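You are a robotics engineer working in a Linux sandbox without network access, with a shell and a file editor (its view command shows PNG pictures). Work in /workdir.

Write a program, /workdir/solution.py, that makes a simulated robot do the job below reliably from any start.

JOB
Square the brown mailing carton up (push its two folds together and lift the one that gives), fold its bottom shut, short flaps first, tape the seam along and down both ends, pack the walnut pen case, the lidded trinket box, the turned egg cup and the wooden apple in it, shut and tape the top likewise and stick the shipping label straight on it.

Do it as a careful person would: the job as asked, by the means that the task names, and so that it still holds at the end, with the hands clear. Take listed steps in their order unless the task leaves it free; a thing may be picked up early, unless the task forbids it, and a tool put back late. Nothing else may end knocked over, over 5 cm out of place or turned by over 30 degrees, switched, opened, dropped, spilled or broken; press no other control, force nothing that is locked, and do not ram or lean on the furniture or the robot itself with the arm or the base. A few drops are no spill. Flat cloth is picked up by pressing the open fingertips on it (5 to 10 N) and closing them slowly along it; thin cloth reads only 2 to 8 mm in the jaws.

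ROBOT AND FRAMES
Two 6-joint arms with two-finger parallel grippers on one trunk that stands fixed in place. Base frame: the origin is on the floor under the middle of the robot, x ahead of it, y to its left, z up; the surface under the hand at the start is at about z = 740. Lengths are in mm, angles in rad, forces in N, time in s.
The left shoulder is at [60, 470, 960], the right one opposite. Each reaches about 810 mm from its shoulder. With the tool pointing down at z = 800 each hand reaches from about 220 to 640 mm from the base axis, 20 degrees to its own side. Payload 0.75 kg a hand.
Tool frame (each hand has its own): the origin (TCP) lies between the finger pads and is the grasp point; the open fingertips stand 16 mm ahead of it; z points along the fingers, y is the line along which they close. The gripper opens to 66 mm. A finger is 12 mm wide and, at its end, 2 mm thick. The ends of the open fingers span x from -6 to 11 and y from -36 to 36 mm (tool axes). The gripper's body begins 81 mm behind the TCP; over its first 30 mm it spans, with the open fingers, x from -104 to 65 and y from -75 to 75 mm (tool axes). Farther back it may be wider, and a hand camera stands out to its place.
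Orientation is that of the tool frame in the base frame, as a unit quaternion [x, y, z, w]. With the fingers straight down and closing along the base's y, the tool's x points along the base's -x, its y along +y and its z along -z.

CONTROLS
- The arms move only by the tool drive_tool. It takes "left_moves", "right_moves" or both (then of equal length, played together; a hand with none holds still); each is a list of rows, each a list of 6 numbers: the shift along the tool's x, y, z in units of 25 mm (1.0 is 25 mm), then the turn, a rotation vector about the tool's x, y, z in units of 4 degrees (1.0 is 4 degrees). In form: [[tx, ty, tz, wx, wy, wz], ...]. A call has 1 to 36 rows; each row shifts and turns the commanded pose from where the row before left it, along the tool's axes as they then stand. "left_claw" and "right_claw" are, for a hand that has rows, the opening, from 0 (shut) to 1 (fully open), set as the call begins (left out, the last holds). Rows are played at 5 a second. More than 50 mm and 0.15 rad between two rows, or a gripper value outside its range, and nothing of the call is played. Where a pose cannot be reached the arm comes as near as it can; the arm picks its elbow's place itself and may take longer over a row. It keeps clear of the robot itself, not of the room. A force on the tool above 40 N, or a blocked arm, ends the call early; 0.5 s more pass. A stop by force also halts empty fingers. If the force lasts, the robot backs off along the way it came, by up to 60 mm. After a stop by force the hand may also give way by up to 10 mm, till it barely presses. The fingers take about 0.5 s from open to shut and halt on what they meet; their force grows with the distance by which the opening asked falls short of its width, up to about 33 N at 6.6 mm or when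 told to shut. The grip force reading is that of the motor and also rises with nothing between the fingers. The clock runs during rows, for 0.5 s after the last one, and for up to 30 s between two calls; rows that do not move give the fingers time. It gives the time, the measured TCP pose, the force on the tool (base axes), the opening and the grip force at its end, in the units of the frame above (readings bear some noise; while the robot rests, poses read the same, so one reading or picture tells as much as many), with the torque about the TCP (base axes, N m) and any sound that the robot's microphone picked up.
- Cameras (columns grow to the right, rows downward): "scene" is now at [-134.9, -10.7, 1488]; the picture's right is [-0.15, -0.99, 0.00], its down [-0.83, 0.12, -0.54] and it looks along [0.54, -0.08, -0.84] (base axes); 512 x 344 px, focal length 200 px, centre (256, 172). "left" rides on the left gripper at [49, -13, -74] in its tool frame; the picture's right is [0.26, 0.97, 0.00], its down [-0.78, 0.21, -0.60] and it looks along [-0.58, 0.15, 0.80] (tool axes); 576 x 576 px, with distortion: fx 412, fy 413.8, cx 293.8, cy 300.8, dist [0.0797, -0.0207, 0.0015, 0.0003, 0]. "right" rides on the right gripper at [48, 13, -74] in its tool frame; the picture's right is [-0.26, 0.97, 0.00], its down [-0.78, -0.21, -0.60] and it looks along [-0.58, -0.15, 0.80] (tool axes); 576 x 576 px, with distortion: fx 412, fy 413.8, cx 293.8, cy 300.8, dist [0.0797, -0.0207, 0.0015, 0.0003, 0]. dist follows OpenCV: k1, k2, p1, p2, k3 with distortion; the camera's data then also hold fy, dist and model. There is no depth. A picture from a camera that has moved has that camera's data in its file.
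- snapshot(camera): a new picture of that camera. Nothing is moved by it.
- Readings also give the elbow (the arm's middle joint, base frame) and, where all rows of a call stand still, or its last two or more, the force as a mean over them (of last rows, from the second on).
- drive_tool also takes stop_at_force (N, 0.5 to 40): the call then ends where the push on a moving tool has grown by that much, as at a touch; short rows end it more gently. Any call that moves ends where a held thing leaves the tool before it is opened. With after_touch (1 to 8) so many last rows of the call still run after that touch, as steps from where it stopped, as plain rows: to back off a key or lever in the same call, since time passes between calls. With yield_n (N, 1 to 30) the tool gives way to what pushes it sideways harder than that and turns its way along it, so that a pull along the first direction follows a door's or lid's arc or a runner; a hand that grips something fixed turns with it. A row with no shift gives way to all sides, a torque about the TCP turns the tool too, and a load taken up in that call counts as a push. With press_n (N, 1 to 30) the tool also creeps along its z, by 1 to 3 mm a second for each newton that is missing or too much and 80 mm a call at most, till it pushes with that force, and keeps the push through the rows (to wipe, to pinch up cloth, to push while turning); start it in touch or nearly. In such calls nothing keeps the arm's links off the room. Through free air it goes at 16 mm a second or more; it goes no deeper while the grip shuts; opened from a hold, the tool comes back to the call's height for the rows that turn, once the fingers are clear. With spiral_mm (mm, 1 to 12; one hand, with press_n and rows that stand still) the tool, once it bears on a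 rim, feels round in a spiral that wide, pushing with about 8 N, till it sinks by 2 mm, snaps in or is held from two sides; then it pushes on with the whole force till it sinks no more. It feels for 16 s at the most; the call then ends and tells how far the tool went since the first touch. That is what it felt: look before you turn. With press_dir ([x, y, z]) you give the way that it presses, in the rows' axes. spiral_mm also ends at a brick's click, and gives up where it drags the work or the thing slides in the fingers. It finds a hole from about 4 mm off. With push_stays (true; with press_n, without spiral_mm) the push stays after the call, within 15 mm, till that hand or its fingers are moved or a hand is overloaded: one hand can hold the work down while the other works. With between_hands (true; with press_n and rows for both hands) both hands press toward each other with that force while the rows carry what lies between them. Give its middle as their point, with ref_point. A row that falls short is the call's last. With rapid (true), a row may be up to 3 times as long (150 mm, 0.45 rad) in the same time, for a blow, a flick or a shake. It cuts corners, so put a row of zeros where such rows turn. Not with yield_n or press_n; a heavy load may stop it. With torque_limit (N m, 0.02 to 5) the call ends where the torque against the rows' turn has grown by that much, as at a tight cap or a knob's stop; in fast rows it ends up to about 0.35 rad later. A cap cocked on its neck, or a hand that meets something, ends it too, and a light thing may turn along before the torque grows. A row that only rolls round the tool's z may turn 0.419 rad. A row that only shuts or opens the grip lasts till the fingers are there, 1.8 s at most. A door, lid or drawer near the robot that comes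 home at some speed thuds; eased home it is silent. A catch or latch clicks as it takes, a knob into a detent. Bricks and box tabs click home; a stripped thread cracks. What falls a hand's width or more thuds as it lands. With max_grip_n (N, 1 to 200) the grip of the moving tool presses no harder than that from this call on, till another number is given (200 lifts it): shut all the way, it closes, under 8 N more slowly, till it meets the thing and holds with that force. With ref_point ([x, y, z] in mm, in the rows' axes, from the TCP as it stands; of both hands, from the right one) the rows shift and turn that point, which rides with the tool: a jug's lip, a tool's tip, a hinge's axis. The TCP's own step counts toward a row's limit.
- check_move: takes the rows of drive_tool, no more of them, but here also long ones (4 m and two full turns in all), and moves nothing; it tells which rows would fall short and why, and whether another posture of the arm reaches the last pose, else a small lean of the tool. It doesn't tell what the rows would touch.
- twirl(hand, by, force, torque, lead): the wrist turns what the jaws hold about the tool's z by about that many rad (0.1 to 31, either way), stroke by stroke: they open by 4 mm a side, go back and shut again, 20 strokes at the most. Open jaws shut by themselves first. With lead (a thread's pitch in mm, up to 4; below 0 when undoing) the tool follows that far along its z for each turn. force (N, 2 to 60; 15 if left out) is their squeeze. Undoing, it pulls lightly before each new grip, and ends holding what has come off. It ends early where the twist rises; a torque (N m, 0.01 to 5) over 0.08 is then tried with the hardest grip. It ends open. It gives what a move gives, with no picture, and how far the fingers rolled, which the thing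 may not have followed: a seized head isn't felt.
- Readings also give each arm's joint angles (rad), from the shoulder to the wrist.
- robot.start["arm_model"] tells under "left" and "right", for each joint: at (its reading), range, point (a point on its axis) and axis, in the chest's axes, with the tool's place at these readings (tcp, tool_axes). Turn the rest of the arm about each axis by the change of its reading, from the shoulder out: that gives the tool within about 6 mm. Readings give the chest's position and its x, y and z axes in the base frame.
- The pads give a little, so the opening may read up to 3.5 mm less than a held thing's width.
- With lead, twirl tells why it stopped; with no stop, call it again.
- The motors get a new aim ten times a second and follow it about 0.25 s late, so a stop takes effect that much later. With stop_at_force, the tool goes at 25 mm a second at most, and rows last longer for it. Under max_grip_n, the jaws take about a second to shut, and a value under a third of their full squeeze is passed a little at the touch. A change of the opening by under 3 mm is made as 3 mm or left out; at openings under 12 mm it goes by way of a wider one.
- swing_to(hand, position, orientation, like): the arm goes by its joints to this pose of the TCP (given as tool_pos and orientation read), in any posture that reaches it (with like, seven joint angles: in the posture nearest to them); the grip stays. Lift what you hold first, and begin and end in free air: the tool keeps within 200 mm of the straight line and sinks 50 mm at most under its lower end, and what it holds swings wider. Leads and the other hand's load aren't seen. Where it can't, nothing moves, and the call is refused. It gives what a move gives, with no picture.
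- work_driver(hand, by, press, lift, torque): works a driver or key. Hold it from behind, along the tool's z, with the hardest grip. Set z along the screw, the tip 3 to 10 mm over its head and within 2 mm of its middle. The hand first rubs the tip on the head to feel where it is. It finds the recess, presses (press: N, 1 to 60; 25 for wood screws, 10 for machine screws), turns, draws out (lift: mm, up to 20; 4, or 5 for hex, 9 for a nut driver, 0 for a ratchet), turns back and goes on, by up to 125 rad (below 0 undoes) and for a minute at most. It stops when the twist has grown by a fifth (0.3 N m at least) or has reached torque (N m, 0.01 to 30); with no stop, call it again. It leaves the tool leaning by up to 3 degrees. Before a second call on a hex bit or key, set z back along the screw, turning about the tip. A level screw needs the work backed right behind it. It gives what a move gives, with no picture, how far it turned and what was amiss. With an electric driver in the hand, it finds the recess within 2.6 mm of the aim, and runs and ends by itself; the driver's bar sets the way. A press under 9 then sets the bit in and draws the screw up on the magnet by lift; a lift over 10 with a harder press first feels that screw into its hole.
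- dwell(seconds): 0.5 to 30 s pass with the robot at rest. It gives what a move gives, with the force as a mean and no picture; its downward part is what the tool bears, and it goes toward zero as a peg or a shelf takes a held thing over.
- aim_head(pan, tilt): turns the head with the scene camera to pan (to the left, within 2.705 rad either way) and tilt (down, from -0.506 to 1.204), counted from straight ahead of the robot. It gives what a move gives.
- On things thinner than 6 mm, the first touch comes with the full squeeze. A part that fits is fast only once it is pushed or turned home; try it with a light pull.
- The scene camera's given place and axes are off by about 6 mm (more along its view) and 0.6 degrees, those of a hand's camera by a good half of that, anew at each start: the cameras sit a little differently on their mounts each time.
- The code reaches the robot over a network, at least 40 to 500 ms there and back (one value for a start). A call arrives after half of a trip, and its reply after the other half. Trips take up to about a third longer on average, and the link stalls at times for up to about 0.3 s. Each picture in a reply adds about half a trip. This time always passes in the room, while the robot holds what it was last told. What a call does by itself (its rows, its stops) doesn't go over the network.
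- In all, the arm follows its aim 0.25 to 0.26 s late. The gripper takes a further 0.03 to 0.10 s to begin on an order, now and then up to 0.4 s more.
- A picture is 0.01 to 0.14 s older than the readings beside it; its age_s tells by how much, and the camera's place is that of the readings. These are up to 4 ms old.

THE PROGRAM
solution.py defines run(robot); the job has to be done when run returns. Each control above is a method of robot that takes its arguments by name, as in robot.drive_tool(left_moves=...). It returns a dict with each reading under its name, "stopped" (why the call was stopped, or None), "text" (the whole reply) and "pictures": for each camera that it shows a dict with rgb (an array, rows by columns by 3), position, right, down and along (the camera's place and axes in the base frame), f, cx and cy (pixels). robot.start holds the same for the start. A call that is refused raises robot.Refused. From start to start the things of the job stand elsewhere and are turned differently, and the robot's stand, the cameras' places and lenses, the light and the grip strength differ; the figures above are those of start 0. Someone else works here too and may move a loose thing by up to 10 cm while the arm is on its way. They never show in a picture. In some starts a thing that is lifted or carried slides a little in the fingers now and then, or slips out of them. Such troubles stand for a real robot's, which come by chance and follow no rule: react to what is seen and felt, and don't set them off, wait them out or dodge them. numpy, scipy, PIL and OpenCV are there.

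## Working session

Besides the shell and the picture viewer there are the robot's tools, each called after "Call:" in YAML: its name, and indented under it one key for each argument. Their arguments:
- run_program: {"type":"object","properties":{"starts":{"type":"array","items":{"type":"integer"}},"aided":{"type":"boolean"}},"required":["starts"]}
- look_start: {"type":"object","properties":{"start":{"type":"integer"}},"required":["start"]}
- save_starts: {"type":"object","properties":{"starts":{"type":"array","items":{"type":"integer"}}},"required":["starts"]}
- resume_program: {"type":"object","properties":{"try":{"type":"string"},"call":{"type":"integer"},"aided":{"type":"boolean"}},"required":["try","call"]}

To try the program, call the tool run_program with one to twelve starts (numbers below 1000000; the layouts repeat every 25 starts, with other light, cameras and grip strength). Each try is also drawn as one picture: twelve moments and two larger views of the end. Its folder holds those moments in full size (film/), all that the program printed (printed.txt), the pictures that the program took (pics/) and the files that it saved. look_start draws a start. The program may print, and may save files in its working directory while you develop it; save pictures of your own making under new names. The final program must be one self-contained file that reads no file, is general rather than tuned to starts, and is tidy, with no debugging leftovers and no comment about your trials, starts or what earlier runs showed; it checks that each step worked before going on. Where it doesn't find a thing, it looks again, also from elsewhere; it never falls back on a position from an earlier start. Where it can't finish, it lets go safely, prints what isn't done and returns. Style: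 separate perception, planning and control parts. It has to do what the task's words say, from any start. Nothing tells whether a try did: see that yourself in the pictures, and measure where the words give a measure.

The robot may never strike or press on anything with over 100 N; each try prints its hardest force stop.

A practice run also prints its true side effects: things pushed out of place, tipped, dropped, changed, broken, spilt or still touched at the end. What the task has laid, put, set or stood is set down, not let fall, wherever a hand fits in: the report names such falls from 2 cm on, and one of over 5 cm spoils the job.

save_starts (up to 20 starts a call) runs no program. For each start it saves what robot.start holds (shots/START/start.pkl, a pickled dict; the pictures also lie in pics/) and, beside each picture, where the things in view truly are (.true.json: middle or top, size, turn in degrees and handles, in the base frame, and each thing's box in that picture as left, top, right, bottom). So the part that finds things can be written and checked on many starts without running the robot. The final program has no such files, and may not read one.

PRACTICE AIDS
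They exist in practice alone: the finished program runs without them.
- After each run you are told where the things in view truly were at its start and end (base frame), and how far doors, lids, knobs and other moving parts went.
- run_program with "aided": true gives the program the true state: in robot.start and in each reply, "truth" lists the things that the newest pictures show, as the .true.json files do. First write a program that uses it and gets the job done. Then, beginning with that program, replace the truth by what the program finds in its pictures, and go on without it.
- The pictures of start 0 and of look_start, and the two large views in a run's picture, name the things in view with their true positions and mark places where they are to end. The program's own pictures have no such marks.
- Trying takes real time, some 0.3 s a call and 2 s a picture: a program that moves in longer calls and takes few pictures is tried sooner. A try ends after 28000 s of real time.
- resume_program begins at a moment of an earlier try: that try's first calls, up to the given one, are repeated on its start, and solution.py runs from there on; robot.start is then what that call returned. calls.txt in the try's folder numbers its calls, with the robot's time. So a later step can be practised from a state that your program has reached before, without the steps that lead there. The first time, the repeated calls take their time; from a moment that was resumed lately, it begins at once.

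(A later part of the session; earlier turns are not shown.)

```bash
cd /workdir && cat src/40_paths.py src/42_routes.py src/44_poses.py
```

```text
# ======================================================================================
# Planning: paths
# ======================================================================================

ROW_TIME = 0.2


def straight_paths(ways, speed, least=1, spin=None):
    """Joint paths, one step a row, for {key: (arm, joints now, poses from the present one on)}.
    All ways have equally many poses and pass them together."""
    paths = {key: [q] for key, (_, q, _) in ways.items()}
    legs = len(next(iter(ways.values()))[2]) - 1
    step, spin = speed * ROW_TIME, spin or min(speed / 1000, 0.12)
    lengths = [max(max(np.array(way[k].apart(way[k + 1])) / [step, spin]) for _, _, way in ways.values())
               for k in range(legs)]
    lengths = np.maximum(lengths, least / legs)
    marks = np.r_[0, np.cumsum(lengths) + 1e-6 * np.arange(1, legs + 1)]
    for mark in np.linspace(0, marks[-1], int(np.ceil(marks[-1])) + 1)[1:]:
        k = min(np.searchsorted(marks, mark) - 1, legs - 1)
        for key, (arm, _, way) in ways.items():
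            pose = way[k].toward(way[k + 1], (mark - marks[k]) / (marks[k + 1] - marks[k]))
            q = arm.joints(pose, paths[key][-1])
            if q is None or arm.spare(q) < -0.04 or np.max(np.abs(q - paths[key][-1])) > 0.9:
                raise Failed(f"the {arm.name} arm can't pass {np.round(pose.p)}")
            paths[key].append(q)
    return {key: path[1:] for key, path in paths.items()}


def joint_path(arm, corners, speed=170.0):
    """A path through sets of joint angles, one step a row, easing in and out."""
    fine = np.concatenate([np.linspace(a, b, 24, endpoint=False) for a, b in zip(corners, corners[1:])]
                          + [corners[-1:]])
    poses = [arm.tool(q) for q in fine]
    steps = [max(*(np.array(a.apart(b)) / [speed * ROW_TIME, min(speed / 1400, 0.125)]), change / 0.14)
             for a, b, change in zip(poses, poses[1:], np.abs(np.diff(fine, axis=0)).max(axis=1))]
    marks = np.r_[0, np.cumsum(np.add(steps, 1e-6))]
    count = int(np.ceil(marks[-1])) + 2
    pace = np.cumsum(np.minimum(1, np.minimum(np.arange(count) + 1, count - np.arange(count)) / 2.5))
    return list(np.column_stack([np.interp(pace / pace[-1] * marks[-1], marks, joint)
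                                 for joint in fine.T]))


def looking(arm, eye, target, up, above):
    """The tool pose that puts the hand's camera at eye, with target that angle above the
    picture's middle, where the fingers hide less."""
    pose = Pose(eye, axes(target - eye, np.cross(target - eye, up))) @ arm.mount.inverse()
    return pose.turned(-above * pose.R[:, 1], eye)


def calibration_postures(arm, middle, count=8):
    """Postures that show the flat carton from many sides and tell most about the arm's errors."""
    rng, probe = np.random.default_rng(0), Arm(arm.name)
    marks = middle + np.array([[x, y, 0] for x in (-110, 110) for y in (-150, 150)])
    options = []
    for _ in range(6000):
        eye = middle + rng.uniform([-250, -400, 230], [150, 400, 450])
        up = rz(rng.uniform(0, 2 * np.pi))[:, 0]
        pose = looking(arm, eye, middle, up, -8 * DEG)
        q = arm.joints(pose)
        if (arm.spare(q) > 0.12 and q[4] > 0.35 and abs(q[3]) < 1.5 and abs(q[5]) < 2.4
                and 930 < pose.p[2] and 250 < pose.p[0] < 600 and pose.R[2, 2] < -0.2
                and 340 < np.linalg.norm(eye - middle) < 540):
            def seen(errors):
                probe.errors = errors
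                local = camera_pose(probe, q).inverse()(marks)
                return (local[:, :2] / local[:, 2:]).ravel() * 412

            J = np.column_stack([seen(0.01 * e) - seen(0 * e) for e in np.diag(ERROR_SPREAD)]) * 100
            options.append((q, J.T @ J))
            if len(options) == 80:
                break
    chosen, information = [], np.eye(12)
    while options and len(chosen) < count:
        best = int(np.argmax([np.linalg.slogdet(information + gain)[1] for _, gain in options]))
        q, gain = options.pop(best)
        chosen.append(q)
        information += gain
    return chosen


def in_turn(start, postures):
    """The postures in an order that keeps the moves between them short."""
    left, ordered = list(postures), [start]
    while left:
        ordered.append(left.pop(int(np.argmin([np.abs(q - ordered[-1]).max() for q in left]))))
    return ordered[1:]


# ======================================================================================
# Planning: keeping clear
# ======================================================================================

# Balls (x, y, z, radius) that cover a finger, counted from its inner face, and the gripper's body.
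FINGER_BALLS = np.array([[3.8, 2, 11, 5], [4, 4, 2, 9], [4, 7, -12, 13], [-7, 12, -28, 13],
                         [11, 12, -28, 13], [-15, 16, -45, 15], [15, 16, -45, 15],
                         [-8, 16, -68, 16], [8, 16, -68, 16]])
BODY_BALLS = np.array([[x, y, -92, 18] for x in (-20, 12) for y in (-62, -31, 0, 31, 62)]
                      + [[x, y, -122, 25] for x in (-81, -53) for y in (-10, 10)]
                      + [[54, -10, -86, 19], [54, 10, -86, 19], [-10, 0, -122, 33],
                         [0, 0, -165, 38], [0, 0, -200, 40]])
FINGERS = 2 * len(FINGER_BALLS)


def balls_in(part):
    """Balls that cover a block."""
    radius = max(part.size.min() * 0.62, 14.0)
    counts = np.ceil(part.size / (1.62 * radius)).astype(int)
    grid = itertools.product(*[((np.arange(n) + 0.5) / n - 0.5) * s for n, s in zip(counts, part.size)])
    centres = part.pose(list(grid))
    return np.column_stack([centres, np.full(len(centres), radius)])


def hand_balls(gap, carried=()):
    """The gripper, and the blocks that it carries, as balls in the tool's frame."""
    finger = FINGER_BALLS + [0, gap / 2, 0, 0]
    return np.concatenate([finger, finger * [1, -1, 1, 1], BODY_BALLS, *map(balls_in, carried)])


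def arm_balls(arm, q, balls):
    """The hand's balls and the links' in the room."""
    tool, points, _ = arm.chain(q)
    links = np.r_[np.linspace(points[0], points[2], 6)[2:], np.linspace(points[2], points[3], 8)[1:-1]]
    return np.r_[np.column_stack([tool(balls[:, :3]), balls[:, 3]]),
                 np.column_stack([links, np.full(len(links), 34.0)])]


def dots(places):
    """Places as balls without a radius."""
    return np.pad(places, ((0, 0), (0, 1)))


def ball_gap(some, others):
    return np.min(cdist(some[:, :3], others[:, :3]) - some[:, 3:] - others[:, 3])


class Room:
    """What has to be kept clear of: blocks, and the balls of an arm."""

    def __init__(self, blocks, other=None):
        self.centres = np.array([part.pose.p for part in blocks])
        self.turns = np.array([part.pose.R for part in blocks])
        self.halves = np.array([part.size / 2 for part in blocks])
        self.rounding = np.array([[part.rounding] for part in blocks])
        self.other = other

    def clearance(self, balls):
        local = (balls[None, :, :3] - self.centres[:, None]) @ self.turns
        beyond = np.abs(local) - self.halves[:, None]
        x, y, z = beyond[..., 0] + self.rounding, beyond[..., 1] + self.rounding, beyond[..., 2]
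        side = np.hypot(np.maximum(x, 0), np.maximum(y, 0)) + np.minimum(np.maximum(x, y), 0) - self.rounding
        distance = np.hypot(np.maximum(side, 0), np.maximum(z, 0)) + np.minimum(np.maximum(side, z), 0)
        least = np.min(distance - balls[:, 3])
        if self.other is not None:
            least = min(least, ball_gap(balls, self.other) - 10)
        return least


def plan_route(arm, balls, start, goal, room, upright=None, margin=22.0):
    """Sets of joint angles from start to goal between which the arm keeps clear, and keeps the
    direction upright (in the tool's frame) pointing up."""
    reach = np.array([600, 600, 450, 250, 250, 150.0])

    def clearance(q):
        if upright is not None and arm.tool(q).R[2] @ upright < np.cos(35 * DEG):
            return -100.0
        return room.clearance(arm_balls(arm, q, balls))

    def length(corners):
        return sum(np.linalg.norm((b - a) * reach) for a, b in zip(corners, corners[1:]))

    ends = [(q, clearance(q) - 2) for q in (start, goal)]

    def free(a, b):
        count = int(length([a, b]) / 14) + 2
        for k in sorted(range(1, count + 1), key=lambda k: (k < count, -(k & -k))):
            q = a + (b - a) * k / count
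            if clearance(q) < min(margin, *[room + 0.1 * length([q, end]) for end, room in ends]):
                return False
        return True

    def ways_out(q):
        tool = arm.tool(q)
        for back, up in ((0, 0), (50, 0), (0, 70), (60, 60), (0, 150), (120, 0), (50, 170), (30, 260)):
            out = arm.joints(tool.backed(back).shifted(Z * up), q)
            if back + up == 0:
                yield [q]
            elif arm.spare(out) > 0 and out[4] * np.sign(q[4]) > 0.2 and free(q, out):
                yield [q, out]

    def shortened(corners):
        kept = [0]
        while kept[-1] < len(corners) - 1:
            kept.append(next(k for k in range(len(corners) - 1, 0, -1)
                             if k == kept[-1] + 1 or free(corners[kept[-1]], corners[k])))
        return [corners[k] for k in kept]

    if free(start, goal):
        return [start, goal]
    trees = [list(ways_out(start)), list(ways_out(goal))]
    for first, last in sorted(itertools.product(*trees), key=lambda pair: length(pair[0] + pair[1][::-1])):
        if free(first[-1], last[-1]):
            return first + last[::-1]

    # Trees of ways grow from both ends, toward postures chosen by chance, till they meet.
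    rng, found = np.random.default_rng(0), []
    for attempt in range(4000):
        tree, opposite = trees if attempt % 2 else trees[::-1]
        spread = np.array([0.5, 0.5, 0.5, 0.9, 0.7, 1.0]) * min(0.5 + attempt / 800, 1.5)
        target = start + (goal - start) * rng.uniform() + spread * rng.normal(size=6) - [0, 0.3, 0, 0, 0, 0]
        branch = min(tree, key=lambda way: length([way[-1], target]))
        q = branch[-1] + (target - branch[-1]) * min(1, rng.uniform(60, 400) / length([branch[-1], target]))
        if arm.spare(q) > 0.02 and abs(q[4]) > 0.25 and free(branch[-1], q):
            tree.append(branch + [q])
            mate = min(opposite, key=lambda way: length([way[-1], q]))
            if free(q, mate[-1]):
                found.append(shortened((tree[-1] + mate[::-1])[::1 if attempt % 2 else -1]))
        if len(found) >= 5 or found and attempt > 600:
            return min(found, key=length)
    raise Failed(f"the {arm.name} arm finds no clear way to {np.round(arm.tool(goal).p)}")


class Way:
    """Poses that an arm's tool is to pass with the fingers gap apart. start holds the joint
    angles for the first one. room is the least distance (mm) on the way from an obstacle, from
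    the end of the arm's reach, or between the gripper's body and the table."""

    def __init__(self, arm, poses, gap, balls, room, cost=0.0, detail=None):
        self.arm, self.poses, self.gap, self.cost, self.detail = arm, poses, gap, cost, detail
        self.start, self.room, self.balls, chosen = None, -1000.0, [], None
        first = arm.joints(poses[0])
        for penalty in () if first is None else (0, 12):
            path = [other_wrist(first) if penalty else first]
            while len(path) < len(poses) and path[-1] is not None:
                path.append(arm.joints(poses[len(path)], path[-1]))
            if path[-1] is None:
                return
            if len(path) < 2 or np.abs(np.diff(path, axis=0)).max() < 1.3:
                spare = min(200 * min(min(arm.spare(q), abs(q[4]) - 0.15) for q in path), 60)
                if min(spare, 25) - penalty > min(self.room, 25):
                    chosen, self.start, self.room = path, path[0], spare
            if self.room > 13:
                break
        if self.room > 0:
            self.balls = [arm_balls(arm, q, balls) for q in chosen]
            body = np.concatenate([each[FINGERS:FINGERS + len(BODY_BALLS)] for each in self.balls])
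            self.room = min(self.room, room.clearance(np.concatenate(self.balls)),
                            np.min(body[:, 2] - body[:, 3]) - TABLE)

    def __getitem__(self, index):
        return self.poses[index]


def best_way(arm, options, gap, room, carried=(), enough=25.0):
    """Of options (cost, poses, detail), the way with the most room for its cost, or None."""
    best, top, balls = None, -np.inf, hand_balls(gap, carried)
    for cost, poses, detail in options:
        if enough - cost > top:
            way = Way(arm, poses, gap, balls, room, cost, detail)
            if way.room > 0 and min(way.room, enough) - cost > top:
                best, top = way, min(way.room, enough) - cost
    return best
# ======================================================================================
# Planning: where the tool stands against the things (angles in degrees)
# ======================================================================================

WORK = Pose([366, -75, TABLE], rz(-48 * DEG))                    # where both hands reach the carton
TIPPED = Pose([390, -130, TABLE], rz(-68 * DEG) @ rx(-SQUARE))   # where it lies while it is turned over
PARKED = {"left": np.array([0.11, -0.22, 1.5, 0.62, 1.78, -1.48]),       # out of the way, watching the carton
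          "right": np.array([-0.4, -0.26, 1.53, 0.57, 2.0, -1.85])}
SIGNS = (1, -1)
SPREAD = np.array([-68, 0, -68, 0])                              # the flaps while the carton is packed
UPRIGHT_GRIPS, ALL_GRIPS = (0, 8, 14, 20, 28), (0, 10, 20, 30, 40, 50)    # tilts of the tool

# The places in the carton, from its floor's middle. The gripper only fits in near the middle,
# so the last two items stand on the pen case.
SLOTS = {"pen case": (0, -9, 0), "trinket box": (0, 43, 0), "egg cup": (36, -9, 26), "apple": (-34, -9, 26)}


def tip_at(point, R, x=3.8, y=0.0, z=FINGERTIP):
    """The tool pose with orientation R whose spot (x, y, z) lies at point."""
    return Pose(point - R @ [x, y, z], R)


def edge_at(point, R, depth, sign=-1):
    """As tip_at, for the fingers' edge that faces sign * x, depth behind the tips."""
    return tip_at(point, R, 3.8 + sign * (4.6 + 0.36 * depth), z=FINGERTIP - depth)


def stop_pose(place, out, height):
    """The shut fingers on the table, as a stop for the flat carton's left fold."""
    return tip_at(place([-LONG / 2 - 1 - out, -36, height]), place.R @ ry(-30 * DEG) @ axes(-Z, -Y), y=-2)


def fold_pose(place, lean, over=None):
    """The open fingers' edges on the right fold, leaning over it by over."""
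    over = np.interp(lean, [10, 60, 78], [10, -5, -10]) if over is None else over
    fold = [LONG / 2 + 1 + SHORT * np.cos(lean * DEG), -10, 4.3 + SHORT * np.sin(lean * DEG)]
    return edge_at(place(fold), place.R @ ry((20 - over) * DEG) @ axes(-Z, X), np.interp(lean, [2, 60], [7, 12]))


def tips_on_flap(carton, k, angle, spot, R, face=-1, y=0.0):
    """The fingertips on a flap's outer (face -1) or inner face, at spot (along, from the crease)."""
    flap = carton.flap(k, 0, angle * DEG)
    normal = face * flap.R[:, 1]
    room = CARD / 2 + 4.6 * abs(normal @ R[:, 0]) + (0 if y else 2 * abs(normal @ R[:, 1]))
    return tip_at(flap([spot[0], 0, spot[1]]) + room * normal, R, y=y)


def flap_stroke(carton, k, along, stages, toward, y=0.0):
    """Poses that fold a flap in by its outer face, from stages (angle, distance from the crease,
    lean of the tool). toward is the way of the tool's x in the crease's frame."""
    return [tips_on_flap(carton, k, angle, (along, distance),
                         carton.hinge(k).R @ rx(lean * DEG) @ axes(-Z, toward), y=y)
            for angle, distance, lean in stages]


def flap_pinch(carton, k, angle, spot, side, sign):
    """The tips on both faces of a flap, coming from its free edge (side 0) or its +x end (90)."""
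    z = ry(side * DEG) @ -Z
    return carton.flap(k, 0, angle * DEG) @ tip_at([spot[0], 0, spot[1]], axes(z, sign * np.cross(Y, z)))


def carry_path(carton, goal, lifts):
    """The carton's poses on its way to goal, its lowest corner lifts above the table meanwhile."""
    corners = carton.placed(Pose()).boxes().reshape(-1, 3)
    between = [carton.pose.toward(goal.pose, share) for share in np.linspace(0, 1, len(lifts))]
    return ([carton.pose] + [pose.shifted(Z * (TABLE + lift - pose(corners)[:, 2].min()))
                             for pose, lift in zip(between, lifts)] + [goal.pose])


def drawn_back(pose, stages, axis):
    """The pose drawn back and leant about its fingertips, for each of stages (distance, lean)."""
    return [pose.backed(back).turned(axis * lean * DEG, pose.backed(back)(FINGERTIP * Z)) for back, lean in stages]


GUN_GRIP = tip_at(np.array([-40, -17, 13]), axes(-Z, X))
GUN_IN_HAND = GUN.blocks_at(GUN_GRIP.inverse())


def gun_lift(pose, pull):
    """The tool's poses that lift the lying gun: its handle first, so that it doesn't twist, while
    its nose slides nearer by pull."""
    raised = [(pose @ GUN_GRIP).turned(pose.R[:, 1] * 30 * DEG * share, pose([150, 0, 0]))
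              .shifted(-pull * share * pose.R[:, 0]) for share in (0, 0.5, 1)]
    return raised + [raised[-1].shifted(45 * Z)]


def roller_pose(carton, x, z, rise):
    """The tool's pose that holds the gun's roller at (x, 0, z) of the carton, the handle rise
    above the carton's -x."""
    R = carton.pose.R @ ry(rise * DEG) @ axes(-Y, X)
    return Pose(carton.pose([x, 0, z]) - R @ ROLLER, R) @ GUN_GRIP


def label_pinch(pose, side, sign):
    """The tips on the end of the label that hangs over its feeder, coming from that side of it."""
    R = ry(28 * DEG) @ rz(side * DEG) @ axes(X, sign * Y)
    return pose @ tip_at(np.array([-30 - abs(side) / 15, 0, FEEDER_TOP]), R)


def label_descent(pose, side, sign):
    """The tool's poses that bring the label's far end down first, then the rest, to pose."""
    length, R = 80 + abs(side) / 15, ry(25 * DEG) @ rz(side * DEG) @ axes(X, sign * Y)
    return [pose @ tip_at(np.array([50 - length * np.cos(a), 0, 2 + length * np.sin(a)]), R)
            for a in np.linspace(40, 3 + abs(side) / 6, 5) * DEG]


def alike(pose, symmetry):
    """The poses in which a thing stands just as in this one."""
    return [pose @ Pose(R=rz(a)) for a in np.arange(0, 2 * np.pi - 1e-6, symmetry or 15 * DEG)]


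def grips(thing, tilts):
    """(cost, the tool's pose in the thing's frame) for the ways to hold an item, cheapest first."""
    options = [(0.12 * tilt + 0.12 * abs(along) + (sign < 0) * 0.1,
                tip_at(np.array([along, 0, thing.hold]), ry(sign * tilt * DEG) @ axes(-Z, X),
                       z=FINGERTIP - thing.depth))
               for tilt in tilts for sign in SIGNS[:1 + (tilt > 0)]
               for along in ((0, 25, -25) if thing.symmetry else (0,))]
    return sorted(options, key=lambda option: option[0])
```

```bash
cd /workdir && cat src/46_planner.py
```

```text
# ======================================================================================
# Planning: the hands' ways for each part of the job
# ======================================================================================


class Planner:
    """Chooses ways for the two arms among the given blocks. Raises Failed where there is none."""

    def __init__(self, left, right, blocks):
        self.left, self.right, self.blocks = left, right, list(blocks)

    def way(self, what, arms, options, gap, parts=(), carried=(), enough=25.0):
        """The best of options (cost, poses, detail) for one of the arms, clear of parts too."""
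        room, options = Room(self.blocks + list(parts)), list(options)
        ways = [best_way(arm, options, gap, room, carried, enough) for arm in arms]
        if not any(ways):
            raise Failed(f"there is no room or reach to {what}")
        return max(filter(None, ways), key=lambda way: min(way.room, enough) - way.cost)

    def viewing(self, arms, target, distance, directions, parts):
        """A pose from which a hand's camera sees target, in one of the directions from it."""
        ways = []
        for arm in arms:
            options = [(k, [looking(arm, target + distance * unit(direction), target, up, 22 * DEG)], None)
                       for k, direction in enumerate(directions) for up in (Z, X, -X, Y, -Y)
                       if abs(unit(direction) @ up) < 0.95]
            ways.append(best_way(arm, options, FULL_GAP, Room(self.blocks + parts), enough=40))
        if not any(ways):
            raise Failed("there is no place to look from")
        return max(filter(None, ways), key=lambda way: min(way.room, 40) - way.cost)

    # ---- the carton

    def sliding(self, start, goal):
        """The open fingertips on the flat carton, from start to goal."""
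        spots = [tip_at(np.array([SHORT / 2, 0, 10]), axes(-Z, sign * Y)) for sign in SIGNS]
        options = [(0, [(start @ spot).backed(60), start @ spot, goal @ spot], None) for spot in spots]
        return self.way("slide the carton", [self.right, self.left], options, FULL_GAP)

    def squaring(self, place):
        """The ways of the hand that stops the left fold and of the one that lifts the right."""
        stop = [stop_pose(place, 8, 70), stop_pose(place, 2, 2), stop_pose(place, 2, 2).backed(170)]
        first = fold_pose(place, 2).shifted(8 * place.R[:, 0])
        lift = ([first.shifted(70 * Z), first] + [fold_pose(place, lean) for lean in (25, 50, 78)]
                + [fold_pose(place, lean, 58) for lean in (78, 110, 145)])
        return (self.way("stop the left fold", [self.left], [(0, stop, None)], 0),
                self.way("lift the right fold", [self.right], [(0, lift, None)], FULL_GAP))

    def standing_up(self, carton):
        """A pinch of the lying carton's upper wall that stands it at the place of work."""
        goal = carton.placed(WORK).resting()
        path, options = carry_path(carton, goal, [45, 45, 45, 42, 38, 32, 26, 20, 16]), []
        for sign in SIGNS:
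            grip = carton.placed(Pose()).hinge(2) @ Pose([0, 0, -3], axes(-Z, sign * X))
            poses = (drawn_back(carton.pose @ grip, ((105, 30), (50, 18)), -carton.pose.R[:, 0])
                     + [pose @ grip for pose in path]
                     + drawn_back(goal.pose @ grip, ((50, 10), (105, 25)), goal.pose.R[:, 0]))
            options.append((0, poses, goal))
        return self.way("stand the carton up", [self.right], options, 56)

    def tipping(self, carton):
        """The two hands' ways that clasp the carton's ends and lay it on its side. Their detail is
        the outward direction of the wall at each pose."""
        path, ways = carry_path(carton, carton.placed(TIPPED).resting(), [22] * 9), []
        for arm, end in ((self.left, -1), (self.right, 1)):
            options = []
            for roll, first, last in itertools.product(range(0, 360, 30), *[(0, -14, 14)] * 2):
                tilts = np.interp(np.arange(len(path)), [1, len(path) - 2], [first, last]) * DEG
                toward = rx(roll * DEG) @ Y
                poses = [pose @ tip_at(np.array([end * END, -24, 26]),
                                       axes(np.sin(tilt) * toward - end * np.cos(tilt) * X, toward),
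                                       x=3.8 + 4.6 * np.clip(tilt / 0.1, -1, 1))
                         for pose, tilt in zip(path, tilts)]
                options.append((0.1 * abs(first - last), [poses[0].backed(25)] + poses + [poses[-1].backed(25)],
                                [end * pose.R[:, 0] for pose in path]))
            ways.append(self.way("tip the carton over", [arm], options, 36))
        return ways

    def spreading(self, carton):
        """The ways that push both long flaps out from inside."""
        ways = []
        for arm, k, along in ((self.left, 2, 45), (self.right, 0, -45)):
            options = []
            for side in (0, 10, 20):
                R = carton.hinge(k).R @ ry(side * np.sign(along) * DEG) @ rx(20 * DEG) @ axes(-Z, Y)
                poses = [tips_on_flap(carton, k, angle, (along, 55), R, 1) for angle in np.linspace(22, -122, 9)]
                options.append((0.2 * side, [poses[0].shifted(45 * Z)] + poses, None))
            ways.append(self.way("spread the flaps", [arm], options, 0, carton.blocks(without=[k])))
        return ways

    def raising(self, carton):
        """The pinches that bring the spread long flaps upright again."""
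        ways = []
        for arm, k in ((self.left, 2), (self.right, 0)):
            options = []
            for sign, side in itertools.product(SIGNS, (30, 15, 45)):
                poses = [flap_pinch(carton, k, angle, (50, FLAP - 24), side, sign)
                         for angle in np.linspace(carton.flaps[0, k] / DEG, 10, 9)]
                options.append((0.3 * abs(side - 30), [poses[0].backed(50)] + poses, None))
            ways.append(self.way("raise the flaps", [arm], options, 26, carton.blocks(without=[k])))
        return ways

    def folding_short(self, carton):
        """The strokes that fold both short flaps: the left with shut fingers, the right with one
        of its open ones, so that it ends as a wedge between the flaps."""
        angles, parts = (-25, -10, 10, 30, 50, 70, 92), carton.blocks(without=[1, 3])
        shut, spread = [], []
        for sign, most in itertools.product(SIGNS, (80, 70, 60)):
            stages = zip(angles, (52, 50, 48, 47, 46, 44, 42), np.minimum((80, 80, 75, 58, 46, 42, 42), most))
            shut.append((0.5 * (80 - most), flap_stroke(carton, 3, 22, stages, sign * X), None))
            stages = zip(angles, (58, 58, 58, 59, 60, 62, 63), np.minimum((80, 80, 72, 55, 36, 16, 0), most))
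            spread.append((0.5 * (80 - most), flap_stroke(carton, 1, -22, stages, sign * X, sign * 34), None))
        parts = [part for part in parts if part.size[0] > SHORT + 10]
        return (self.way("fold the near short flap", [self.left], shut, 0, parts),
                self.way("fold the far short flap", [self.right], spread, FULL_GAP, parts))

    def pinching_long(self, carton):
        """The left hand's pinch on the end of its long flap, which folds that over the short ones."""
        options = []
        for side, sign in itertools.product((90, 70, 100), SIGNS):
            spot = ry(side * DEG) @ [0, 0, -26] + [LONG / 2 - 2.5, 0, FLAP - 14 * (side / 90) ** 2]
            poses = [flap_pinch(carton, 2, angle, spot[::2], side, sign)
                     for angle in [*np.linspace(carton.flaps[0, 2] / DEG, 62, 9), 40]]
            options.append((0.15 * abs(90 - side), [poses[0].backed(45)] + poses + [poses[-1].backed(45)], None))
        return self.way("pinch the long flap", [self.left], options, 24)

    def pushing_long(self, carton):
        """The right hand's stroke that folds the other long flap."""
        angles = np.linspace(min(carton.flaps[0, 0] / DEG, 30) - 16, 92, 9)
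        stages = list(zip(angles, np.linspace(56, 52, 9), np.clip(85 - angles, 10, 36)))
        return self.way("fold the long flap", [self.right],
                        [(0, flap_stroke(carton, 0, -55, stages, sign * Y), None) for sign in SIGNS], 24)

    def pressing_long(self, carton):
        """The left hand's stroke that presses its half folded long flap home."""
        angles = np.linspace(15, 91, 7)
        stages = list(zip(angles, [54] * 7, np.clip(85 - angles, 5, 45)))
        return self.way("press the long flap", [self.left],
                        [(0, flap_stroke(carton, 2, 60, stages, sign * X), None) for sign in SIGNS], 0)

    def holding_shut(self, carton):
        """The left hand's way down on both long flaps, a finger on each."""
        R = carton.pose.R @ ry(-15 * DEG) @ axes(-Z, -X)
        return self.way("hold the flaps down", [self.left],
                        [(0, [tip_at(carton.pose([-72, 0, LID + z]), R) for z in (68, 39, 27, 14, 0)], None)], FULL_GAP)

    def holding_aside(self, carton):
        """The left hand's way down on its long flap, out of the gun's path."""
        pose = tip_at(carton.pose([-60, 58, LID]), carton.pose.R @ rx(-35 * DEG) @ axes(-Z, -Y), x=-0.8)
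        return self.way("hold the carton", [self.left], [(0, [pose.shifted(25 * Z), pose], None)], 40)

    # ---- tape and label

    def taking_gun(self, pose):
        """The way that lifts the gun. Its detail is the gun's pose once the fingers have shut,
        which turns it a little where the wrist can't roll to suit it."""
        options = []
        for pull, twist in itertools.product((0, 30, 60, 90), (0, 4, -4, 8, -8, 12, -12)):
            held = pose.turned(Z * twist * DEG, pose(GUN_GRIP.p))
            options.append((0.1 * pull + abs(twist), [(held @ GUN_GRIP).backed(110)] + gun_lift(held, pull), held))
        return self.way("take the tape gun", [self.right], options, 50, enough=15)

    def taping(self, carton):
        """The gun's way over the carton. Its detail is the handle's rise on the near wall."""
        out = END + ROLLER_RADIUS
        over = [(out + 15, 0, 100), (out, -4, 120), (out, 50, 120), (85, 64, 90), (85, 64, 70), (85, 64, 50),
                (-90, 64, 50)]
        options = [(0.3 * rise, [roller_pose(carton, *stage) for stage in
                                 over + [(-out, 45, rise), (-out, -4, rise), (-out, -4, 62), (-out - 50, 10, 62)]], rise)
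                   for rise in (20, 28, 36)]
        return self.way("tape the seam", [self.right], options, GUN.width, carried=GUN_IN_HAND)

    def labelling(self, pose, carton):
        """The ways that take the label and bring it down, and that of the hand that presses it.
        Their detail is the label's pose on the carton."""
        plans = []
        for (arm, other), sign, side in itertools.product(((self.left, self.right), (self.right, self.left)),
                                                          SIGNS, (0, 15, -15, 30, -30, 45, -45, 60, -60)):
            pinch = label_pinch(pose, side, sign)
            takes = [(0.2 * (70 - back), [pinch.backed(back), pinch, pinch.shifted(pose.R @ [-8, 0, 20]),
                                          pinch.shifted(100 * Z).backed(back - 20)], None) for back in (70, 40)]
            take = best_way(arm, takes, 30, Room(self.blocks + carton.blocks()), enough=15)
            for heading, flap in itertools.product((0, np.pi), SIGNS) if take else ():
                goal = carton.pose @ Pose([0, 33 * flap, LID], rz(heading))
                descent = label_descent(goal, side, sign)
                lay = best_way(arm, [(0, [descent[0].shifted(25 * Z)] + descent + [descent[-1].backed(90)], goal)],
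                               8, Room(self.blocks))
                presses = [(0, [goal @ tip_at(np.array([x, 0, z]), ry(15 * DEG) @ axes(-Z, turned * X))
                                for x, z in ((38, 30), (38, 0), (-40, 0))], goal) for turned in SIGNS]
                press = best_way(other, presses, 30, Room(self.blocks))
                if lay and press and ball_gap(lay.balls[-2], press.balls[1]) > 5:
                    ways = take, lay, press
                    merit = sum(min(way.room, 15) - way.cost - 4 * (way.start[4] < 0) for way in ways)
                    plans.append((merit - 0.15 * abs(side) + flap, ways))
        if not plans:
            raise Failed("there is no room or reach to move the label")
        return max(plans, key=lambda plan: plan[0])[1]

    # ---- the items

    def takes(self, thing, pose, room, tilts):
        """(the tool's pose on the item, way) for the ways to take it, cheapest first. A way's detail
        is the item's pose."""
        for (cost, grip), arm in itertools.product(grips(thing, tilts), (self.right, self.left)):
            options = ((cost, [(each @ grip).backed(105), each @ grip, (each @ grip).shifted(45 * Z)], each)
                       for each in alike(pose, thing.symmetry) if arm.may_reach(pose.p))
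            take = best_way(arm, options, min(thing.width + 18, FULL_GAP), room, enough=12)
            if take:
                yield grip, take

    def moving(self, thing, pose, goals, parts, tilts, rise=20):
        """The ways that take an item at pose and set it at the best of goals (cost, pose), or None."""
        room, best, top = Room(self.blocks + parts), None, -np.inf
        goals = [(cost, each) for cost, goal in goals for each in alike(goal, thing.symmetry)]
        for grip, take in self.takes(thing, pose, room, tilts) if goals else ():
            if 24 - take.cost - goals[0][0] <= top:
                break
            options = ((cost, [(each @ grip).shifted(35 * Z).backed(rise), (each @ grip).shifted(35 * Z),
                               each @ grip, (each @ grip).backed(rise + 45)], each)
                       for cost, each in goals if take.arm.may_reach(each.p))
            put = best_way(take.arm, options, thing.width + 8, room, enough=12)
            if put and put.start[4] * take.start[4] > 0:
                score = min(take.room, 12) + min(put.room, 12) - take.cost - put.cost
                if score > top:
                    best, top = (take, put), score
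        return best

    def raking(self, thing, pose, parts):
        """The way of open fingers that draw a long item nearer by its far edge. Its detail holds
        the item's poses on the way."""
        room, options = Room(self.blocks + parts), []
        for each, distance in itertools.product(alike(pose, np.pi), (130, 100, 70, 45, 25)):
            pull = -distance * each.R[:, 1]
            track = [each.shifted(pull * share) for share in np.linspace(0, 1, 5)]
            gain = np.linalg.norm(each.p - self.right.shoulder) - np.linalg.norm(track[-1].p - self.right.shoulder)
            if gain > 0.3 * distance and room.clearance(dots(np.concatenate([on(thing.skin) for on in track[1:]]))) > 6:
                for tilt, sign in itertools.product((25, 33, 41, 48), SIGNS):
                    edge = edge_at(each([0, 20, 26]), each.R @ rx(tilt * DEG) @ axes(-Z, sign * Y), 18, -sign)
                    behind = edge.shifted(12 * each.R[:, 1])
                    options.append((0.3 * tilt - 0.15 * gain + 10, [behind.shifted(60 * Z), behind, edge.shifted(pull),
                                                                   behind.shifted(pull + 60 * Z)], track))
        return self.way("draw the item nearer", [self.right, self.left], options, FULL_GAP, parts)


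# ======================================================================================
# Planning: the use of the table
# ======================================================================================


def later_ways(planner):
    """The ways and the carton's blocks for all that is done to it once it stands."""
    open_down = Carton(WORK).resting()
    open_up = open_down.folded(90).over().placed(WORK).resting()
    tipped = open_down.folded(90).placed(TIPPED).resting()
    ways = [*planner.tipping(open_down.folded(90)), planner.standing_up(tipped.over()),
            *planner.spreading(open_up), *planner.raising(open_up.folded(SPREAD)),
            *planner.folding_short(open_up), planner.pinching_long(open_up), planner.taping(open_up)]
    under_flaps = block([-END - 15, -SHORT - 15, 0], [END + 15, SHORT + 15, HEIGHT]).placed(WORK)
    return ways, open_down.blocks() + tipped.blocks() + [under_flaps]


def early_ways(planner, start, place):
    """The same for sliding the flat carton from start to place, squaring it and standing it up."""
    slid = place @ Pose([-30, 0, 0])
    ways = [*planner.squaring(place), planner.standing_up(lying_carton(slid, SQUARE))]
    cartons = [lying_carton(each, lean * DEG) for each, lean in ((place, 45), (place, 90), (slid, 115), (slid, 145))]
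    if place is not start:
        ways.append(planner.sliding(start, place))
        cartons += [lying_carton(start.toward(place, share), FLAT_LEAN) for share in (0.35, 0.7, 1)]
    return ways, [part for carton in cartons for part in carton.blocks()]


def swept_room(ways, blocks):
    """The room that ways and blocks take up as low down as things stand."""
    balls = np.concatenate([each for way in ways for each in way.balls])
    return Room(blocks, balls[balls[:, 2] - balls[:, 3] < TABLE + 90])


def intrudes(room, name, pose, margin=12.0):
    return room.clearance(dots(pose(THINGS[name].skin))) < margin


def plan_workplace(left, right, fixtures, things, start):
    """Where the flat carton, now at start, is best squared up: that place, and the ways and
    blocks that need room for it."""
    bare = Planner(left, right, fixtures + blocks_of(things, ITEMS))
    stuck = ["label"] + [name for name in ITEMS
                         if not any(bare.takes(THINGS[name], things[name], Room(bare.blocks), ALL_GRIPS))]
    turns = np.unique(np.clip(wrap(-85 * DEG - start.yaw), *np.outer([-1, 1], [0, 10, 20, 30]) * DEG))
    places = sorted([(8 + 0.04 * np.hypot(x - start.p[0], y - start.p[1]) + 0.3 * abs(by) / DEG,
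                      on_table(x, y, start.yaw + by))
                     for x in range(370, 441, 12) for y in range(-230, -79, 15) for by in turns],
                    key=lambda each: each[0])
    best, least = None, np.inf
    for fixed, extra in ((stuck + ["tape gun"], 0), (stuck, 30)):
        planner = Planner(left, right, fixtures + blocks_of({name: things[name] for name in fixed}))
        later = None
        for cost, place in [(0, start)] + places:
            if extra + cost >= least:
                break
            try:
                ways, blocks = early_ways(planner, start, place)
                later = later or later_ways(planner)
            except Failed:
                continue
            if not any(intrudes(Room(blocks), name, things[name], 6) for name in fixed):
                room = swept_room(ways + later[0], blocks + later[1])
                loose = [name for name in things if name not in fixed and intrudes(room, name, things[name])]
                cost += extra + 3 * len(loose) + 2 * max(0, 15 - min(way.room for way in ways))
                if cost < least:
                    best, least = (place, ways + later[0], blocks + later[1], loose), cost
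    if best is None:
        raise Failed("there is no place to square the carton up")
    return best


def free_spots(name, pose, table, rooms, count):
    """(cost, pose) for the best places on the table, clear of rooms, where a thing that is now at
    pose could stand. Cheap are those that the right arm, which packs, reaches with ease."""
    thing, shoulder, spots = THINGS[name], Arm("right").shoulder, []
    for x, y in itertools.product(range(240, 660, 20), range(-800, 400, 20)):
        outward = np.array([x, y]) - shoulder[:2]
        cost = np.clip(0.08 * (np.linalg.norm(outward) - 520), 0, 12) + 0.006 * np.hypot(x - pose.p[0], y - pose.p[1])
        yaws = np.arctan2(*outward[::-1]) + np.array([0, 0.5, -0.5, SQUARE]) if name == "pen case" else [pose.yaw]
        spots += [(cost + k, on_table(x, y, yaw)) for k, yaw in enumerate(yaws)]
    rim = cv2.convexHull(np.float32(thing.skin[:, :2]))[:, 0]
    free = ((cost, spot) for cost, spot in sorted(spots, key=lambda each: each[0])
            if all(cv2.pointPolygonTest(table, tuple(spot([*xy, 0])[:2]), True) > 4 for xy in rim)
            and not any(intrudes(room, name, spot, 22) for room in rooms))
    return list(itertools.islice(free, count))
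```

```bash
cd /workdir && cat src/50_control.py src/60_cell.py
```

```text
# ======================================================================================
# Control
# ======================================================================================


class Hand:
    """What one arm has been told, and what it has read."""

    def __init__(self, name):
        self.name, self.arm = name, Arm(name)
        self.motor = self.read = self.force = self.gap = None
        self.sent = None             # the commanded pose, as the robot counts it
        self.goal = None             # the joint angles wanted, as motor readings
        self.sense = np.zeros(6)     # the way each joint moved last
        self.trim = np.zeros(6)      # correction learnt at the present goal
        self.push = np.zeros(3)      # force that the tool is to exert
        self.point = np.zeros(3)     # where on the tool it does so
        self.load = None             # weight (N) of what it carries, and its place on the tool
        self.held = None             # the name of the thing that it holds, and its pose on the tool

    @property
    def q(self):
        return self.goal + self.arm.offsets

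    @property
    def aim(self):
        return self.arm.tool(self.q)

    @property
    def pose(self):
        return self.arm.tool(self.motor + self.arm.offsets)

    @property
    def carried(self):
        return THINGS[self.held[0]].blocks_at(self.held[1]) if self.held else []

    @property
    def balls(self):
        return arm_balls(self.arm, self.motor + self.arm.offsets, hand_balls(self.gap, self.carried))

    def restart(self):
        """Takes the measured pose for the commanded one, as the robot does after a stop."""
        self.sent, self.goal = self.read, self.motor.copy()
        self.sense, self.trim, self.push = np.zeros(6), np.zeros(6), np.zeros(3)

    @property
    def lag(self):
        return self.aim(self.point) - self.pose(self.point)

    def lean_in(self, sideways, upright, press=None):
        """Adds the push that makes up for the tool's lag, up to the given forces. Along press,
        if that is given, the push is just that."""
        free = np.eye(3) if press is None else np.eye(3) - np.outer(unit(press), unit(press))
        values, ways = np.linalg.eigh(self.arm.stiffness(self.q, self.aim(self.point)))
        stiffness = ways * np.minimum(values, 0.8) @ ways.T
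        push = free @ (self.push + 0.8 * stiffness @ free @ self.lag)
        push[:2] *= min(1, sideways / (np.linalg.norm(push[:2]) + 1e-9))
        push[2] = np.clip(push[2], -upright, upright)
        self.push = push if press is None else push + press

    def row(self, q, push=None):
        """The row that leads to true joint angles q, ahead of friction, push and load."""
        goal = q - self.arm.offsets
        step = goal - self.goal
        self.sense = np.clip(self.sense + step / (0.15 * DEG), -1, 1)
        self.trim *= np.exp(-np.abs(step) / (6 * DEG))
        self.goal, tool = goal, self.arm.tool(q)
        if push is not None:
            self.push = np.array(push, float)
        torques = self.arm.torques(q, self.push, tool(self.point))
        if self.load is not None:
            torques += self.arm.torques(q, Z * self.load[0], tool(self.load[1]))
        target = self.arm.tool(goal + self.trim - self.arm.friction_lag(q, self.sense)
                               + torques / JOINT_STIFFNESS)
        distance, angle = self.sent.apart(target)
        target = self.sent.toward(target, min(1, 49 / max(distance, 1e-6), 0.147 / max(angle, 1e-6)))
        change, self.sent = self.sent.inverse() @ target, target
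        return [*map(float, change.p / 25), *map(float, turn_vector(change.R) / (4 * DEG))]


class Body:
    """Moves the arms along true poses. Raises Failed where the robot stops them."""

    def __init__(self, robot):
        self.robot = robot
        self.hands = {name: Hand(name) for name in HANDS}
        self.left, self.right = self.hands["left"], self.hands["right"]
        self.take(robot.start)
        for hand in self.hands.values():
            hand.restart()

    def take(self, reply):
        self.reply = reply
        for name, hand in self.hands.items():
            hand.read = Pose(reply[f"{name}_tool_pos"],
                             Rotation.from_quat(reply[f"{name}_orientation"]).as_matrix())
            rough = np.delete(np.array(reply[f"{name}_joint angles"], float), 2)
            fine = hand.arm.joints(hand.read, rough)
            agree = fine is not None and np.max(np.abs(fine - rough)) < 0.008
            hand.motor = fine if agree else rough
            hand.force = np.array(reply[f"{name}_force"], float)
            hand.gap = reply[f"{name}_finger_gap"]

    def follow(self, paths, claws=None, pushes=None, **options):
        """Plays joint paths ({hand: one set of angles a row}) together. pushes gives, for a
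        hand, the force to exert at each row."""
        count = max(len(path) for path in paths.values())
        for first in range(0, count, 36):
            call = dict(options)
            for hand, path in paths.items():
                force = (pushes or {}).get(hand, [None])
                call[f"{hand.name}_moves"] = [
                    hand.row(path[min(k, len(path) - 1)], force[min(k, len(force) - 1)])
                    for k in range(first, min(first + 36, count))]
                if claws and hand in claws:
                    call[f"{hand.name}_claw"] = float(np.clip(claws[hand] / FULL_GAP, 0, 1))
            self.take(self.robot.drive_tool(**call))
            if self.reply["stopped"]:
                for hand in paths:
                    hand.restart()
                raise Failed(f"the move was stopped ({self.reply['stopped']})")

    def travel(self, hand, corners, speed=170.0, gap=None):
        """Goes through sets of joint angles. Rows can't lead through a straight wrist, so that
        stretch is made by the joints."""
        legs = [[corners[0]]]
        for a, b in zip(corners, corners[1:]):
            if a[4] * b[4] < 0:
                before, after = np.clip((a[4] + np.sign(a[4]) * np.array([-0.2, 0.2])) / (a[4] - b[4]), 0, 1)
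                legs[-1].append(a + (b - a) * before)
                legs.append([a + (b - a) * after])
            legs[-1].append(b)
        for leg in legs:
            if leg is not legs[0]:
                self.swing(hand, leg[0])
            self.follow({hand: joint_path(hand.arm, leg, speed)}, None if gap is None else {hand: gap})

    def swing(self, hand, q):
        goal = q - hand.arm.offsets
        target = hand.arm.tool(goal)
        self.take(self.robot.swing_to(
            hand=hand.name, position=target.p.tolist(), like=np.insert(goal, 2, 0.0).tolist(),
            orientation=Rotation.from_matrix(target.R).as_quat().tolist()))
        sense = np.sign(goal - hand.goal)
        hand.restart()
        if self.reply["stopped"] or np.max(np.abs(hand.motor - goal)) > 0.2:
            raise Failed(f"the {hand.name} arm did not swing through")
        hand.sent, hand.goal, hand.sense = target, goal, sense

    def move(self, goals, speed=120.0, pushes=None, rows=1, **options):
        """Moves hands straight to poses ({hand: pose, or a list of poses}), together."""
        ways = {hand: [hand.aim] + (way if isinstance(way, list) else [way])
                for hand, way in goals.items()}
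        paths = straight_paths({hand: (hand.arm, hand.q, way) for hand, way in ways.items()}, speed, rows)
        ramps = {hand: np.linspace(hand.push, force, len(paths[hand]) + 1)[1:]
                 for hand, force in (pushes or {}).items()}
        self.follow(paths, pushes=ramps, **options)

    def press(self, pushes, rows=3):
        """Changes the forces that hands exert ({hand: force}) where they stand."""
        self.move({hand: hand.aim for hand in pushes}, pushes=pushes, rows=rows)

    def trace(self, goals, step=9.0, most=(12, 12), extra=1, gaps=None, press=None):
        """As move, but step by step, pushing as hard as it takes to stay on the way, within
        most (sideways and upright, N), and with the force press if that is given. extra more
        steps are spent at the end. gaps gives a hand's openings along the way."""
        ways = {hand: (hand.arm, hand.q, [hand.aim] + (way if isinstance(way, list) else [way]))
                for hand, way in goals.items()}
        paths = straight_paths(ways, step / (2 * ROW_TIME), spin=0.06)
        count = len(next(iter(paths.values())))
        for k in range(0, count + 2 * extra, 2):
            for hand in goals:
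                hand.lean_in(*most, press)
            claws = {hand: np.interp((k + 2) / count, np.linspace(0, 1, len(each)), each)
                     for hand, each in (gaps or {}).items()}
            self.follow({hand: path[k:k + 2] or path[-1:] for hand, path in paths.items()}, claws)

    def settle(self, *hands, within=1.2):
        """Corrects the command until the free-moving hands read where they should be."""
        for _ in range(4):
            off = [hand for hand in hands if np.any(np.array(hand.pose.apart(hand.aim))
                                                    > [within, 0.6 * within * DEG])]
            if not off:
                return
            for hand in off:
                miss = hand.goal - hand.motor
                clear = np.abs(miss) > 0.08 * DEG
                hand.sense = np.where(clear, np.sign(miss), hand.sense)
                hand.trim = np.clip(hand.trim + 0.8 * miss * clear, -3 * DEG, 3 * DEG)
            self.follow({hand: [hand.q] for hand in off})

    def claw(self, gap, *hands):
        self.follow({hand: [hand.q] * 4 for hand in hands}, dict.fromkeys(hands, gap))

    def wait(self, seconds):
        self.take(self.robot.dwell(seconds=seconds))

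    def aim_head(self, pan, tilt):
        self.take(self.robot.aim_head(pan=pan, tilt=tilt))


class Eyes:
    """Takes pictures, corrected for what is known of each camera, with the robot masked out."""

    def __init__(self, body):
        self.body, self.gains, self.head_error = body, {}, Pose()

    def view(self, hand=None):
        """A view from a hand's camera, or from the head's."""
        name = hand.name if hand else "scene"
        picture = self.body.robot.snapshot(camera=name)["pictures"][name]
        view = View(picture, hand and hand.name, hand and hand.motor.copy(), self.gains.get(name, 1.0))
        if hand:
            motor = hand.arm.joints(view.pose @ CAMERA_MOUNT[name].inverse(), hand.motor)
            if motor is not None and np.max(np.abs(motor - hand.motor)) < 0.03:
                view.motor = motor
            view.pose = camera_pose(hand.arm, view.motor)
            view.hide_fingers(view.pose @ hand.arm.mount.inverse(), hand.gap)
        else:
            view.pose = view.pose @ self.head_error
        for other in self.body.hands.values():
            if other is not hand:
                view.hide(other.balls)
        return view


# ======================================================================================
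# The job: keeping track of the scene and getting about in it
# ======================================================================================


class Cell:
    """The robot, and what it knows of the table and the things on it."""

    def __init__(self, robot):
        self.body = Body(robot)
        self.eyes = Eyes(self.body)
        self.left, self.right = self.body.left, self.body.right
        self.fixtures, self.table, self.gun_home = [PLATFORM], None, None
        self.things, self.packed, self.carton = {}, {}, None     # packed: poses in the carton's frame

    def planner(self, without=()):
        return Planner(self.left.arm, self.right.arm, self.fixtures + blocks_of(self.things, without))

    def carton_blocks(self, carton=None):
        """The carton's blocks, and those of what is in it."""
        carton = carton or self.carton
        if carton is None:
            return []
        return carton.blocks() + [part.placed(carton.pose) for part in blocks_of(self.packed)]

    # ---- getting about

    def other(self, hand):
        return self.left if hand is self.right else self.right

    def go(self, hand, q, gap=None):
        """Takes a hand to joint angles q, clear of everything, and opens it to gap."""
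        room = Room([TABLE_TOP] + self.fixtures + blocks_of(self.things) + self.carton_blocks(),
                    self.other(hand).balls)
        balls = hand_balls(hand.gap if gap is None else gap, hand.carried)
        upright = hand.held[1].R[:, 2] if hand.held and hand.held[0] in ITEMS else None
        self.body.travel(hand, plan_route(hand.arm, balls, hand.q, q, room, upright), gap=gap)

    def begin(self, way):
        """Takes a hand to the start of its way, and returns that hand."""
        hand = self.body.hands[way.arm.name]
        self.go(hand, way.start, None if hand.held else way.gap)
        return hand

    def alone(self, way):
        """As begin, with the other hand out of the way."""
        self.park(self.other(self.body.hands[way.arm.name]))
        return self.begin(way)

    def parked(self):
        return [hand for hand in (self.left, self.right) if np.abs(hand.q - PARKED[hand.name]).max() < 0.2]

    def park(self, *hands):
        for hand in hands or (self.left, self.right):
            if hand not in self.parked():
                self.go(hand, PARKED[hand.name])

    # ---- seeing

    def calibrate(self):
        """Finds the flat carton and measures the cameras and the arms against it."""
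        body, eyes, arms = self.body, self.eyes, {name: hand.arm for name, hand in self.body.hands.items()}
        body.follow({hand: joint_path(hand.arm, [hand.q, PARKED[name]]) for name, hand in body.hands.items()},
                    dict.fromkeys(body.hands.values(), FULL_GAP))
        for pan, tilt in ((-0.25, 0.9), (-0.6, 0.9), (0.2, 0.9)):
            body.aim_head(pan, tilt)
            flat = find_on_table([eyes.view()], {"card": list(FLAT_BOXES)}, np.pi, facing=-SQUARE)
            if flat:
                break
        else:
            raise Failed("the flat carton isn't to be seen")
        outlines, fingertips = [], []
        for name, hand in body.hands.items():
            views = []
            for q in in_turn(hand.q, calibration_postures(hand.arm, flat(FLAT_MIDDLE))):
                body.travel(hand, [hand.q, q])
                views.append(eyes.view(hand))
            body.travel(hand, [hand.q, PARKED[name]])
            eyes.gains[name] = colour_gains(views, flat)
            for view in views:
                view.balance(eyes.gains[name])
            outlines += filter(None, [lock_on(view, flat(FLAT_BOXES)) for view in views])
            fingertips.append(Fingertips(views))
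        if min(sum(outline.view.hand == name for outline in outlines) for name in HANDS) < 4:
            raise Failed("the hands' cameras don't show the flat carton well")
        flat, misses = calibrate(arms, outlines, fingertips, flat)
        if max(misses[:len(outlines)]) > 2.5:
            raise Failed("the pictures of the flat carton don't agree")
        body.aim_head(-0.25, 0.9)
        eyes.head_error = Pose()
        head = eyes.view()
        eyes.gains["scene"] = colour_gains([head], flat)
        head.balance(eyes.gains["scene"])
        eyes.head_error = head_error(head, flat)
        self.carton, self.table = lying_carton(flat, FLAT_LEAN), find_table(head)

    def solids(self, without=()):
        """What may hide a thing or be taken for it: the carton and the other things."""
        carton = [] if self.carton is None or "carton" in without else list(self.carton.boxes())
        return carton + [points for name, pose in self.things.items() if name not in without
                         for solids in placed_looks(THINGS[name].looks, pose).values() for points in solids]

    def sight(self, name, view, anywhere=False):
        """Notes where the view shows a thing, near its known place or anywhere. False if nowhere."""
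        thing = THINGS[name]
        pose = find_on_table([view], thing.looks, thing.symmetry, None if anywhere else self.things[name],
                             self.solids([name]))
        if pose:
            self.things[name] = pose
        return bool(pose)

    def seek(self, names):
        """Finds things with the head's camera, and failing that with those of the hands."""
        head = self.eyes.view()
        missing = [name for name in names if not (name in self.things and self.sight(name, head))]
        if missing:
            self.park()
            head = self.eyes.view()
            missing = [name for name in missing if not self.sight(name, head, True)]
        for x, y in ((420, 130), (600, 0), (600, -250), (400, -550), (330, -200)):
            if missing:
                hand = self.alone(self.planner().viewing([self.left.arm, self.right.arm], on_table(x, y).p, 380,
                                                         [Z - 0.4 * X, Z - X], self.carton_blocks()))
                view = self.eyes.view(hand)
                missing = [name for name in missing if not self.sight(name, view, True)]
        if missing:
            raise Failed(f"the {missing[0]} isn't to be seen")

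    def look_closely(self, name, hand):
        """Notes where a hand's camera shows a thing that it is about to take."""
        if not self.sight(name, self.eyes.view(hand)):
            self.park(hand)
            self.seek([name])
            raise Failed(f"the {name} isn't where it was")

    def track(self, *hands, flaps=(), slack=16.0):
        """Notes where the head, the parked hands and the given ones see the carton, and the angles
        of the given flaps. It is looked for within slack of where it should be, then farther off."""
        views = [self.eyes.view(hand) for hand in (None, *hands, *self.parked())]
        others = self.solids(["carton"])
        carton = fit_carton(views, self.carton, others, flaps, slack)
        if carton is None:
            guess = find_carton(views[0], self.carton, others)
            carton = guess and fit_carton(views, guess, others, flaps, slack)
        if carton is None:
            raise Failed("the carton isn't as it should be")
        self.carton = carton
        return carton
```

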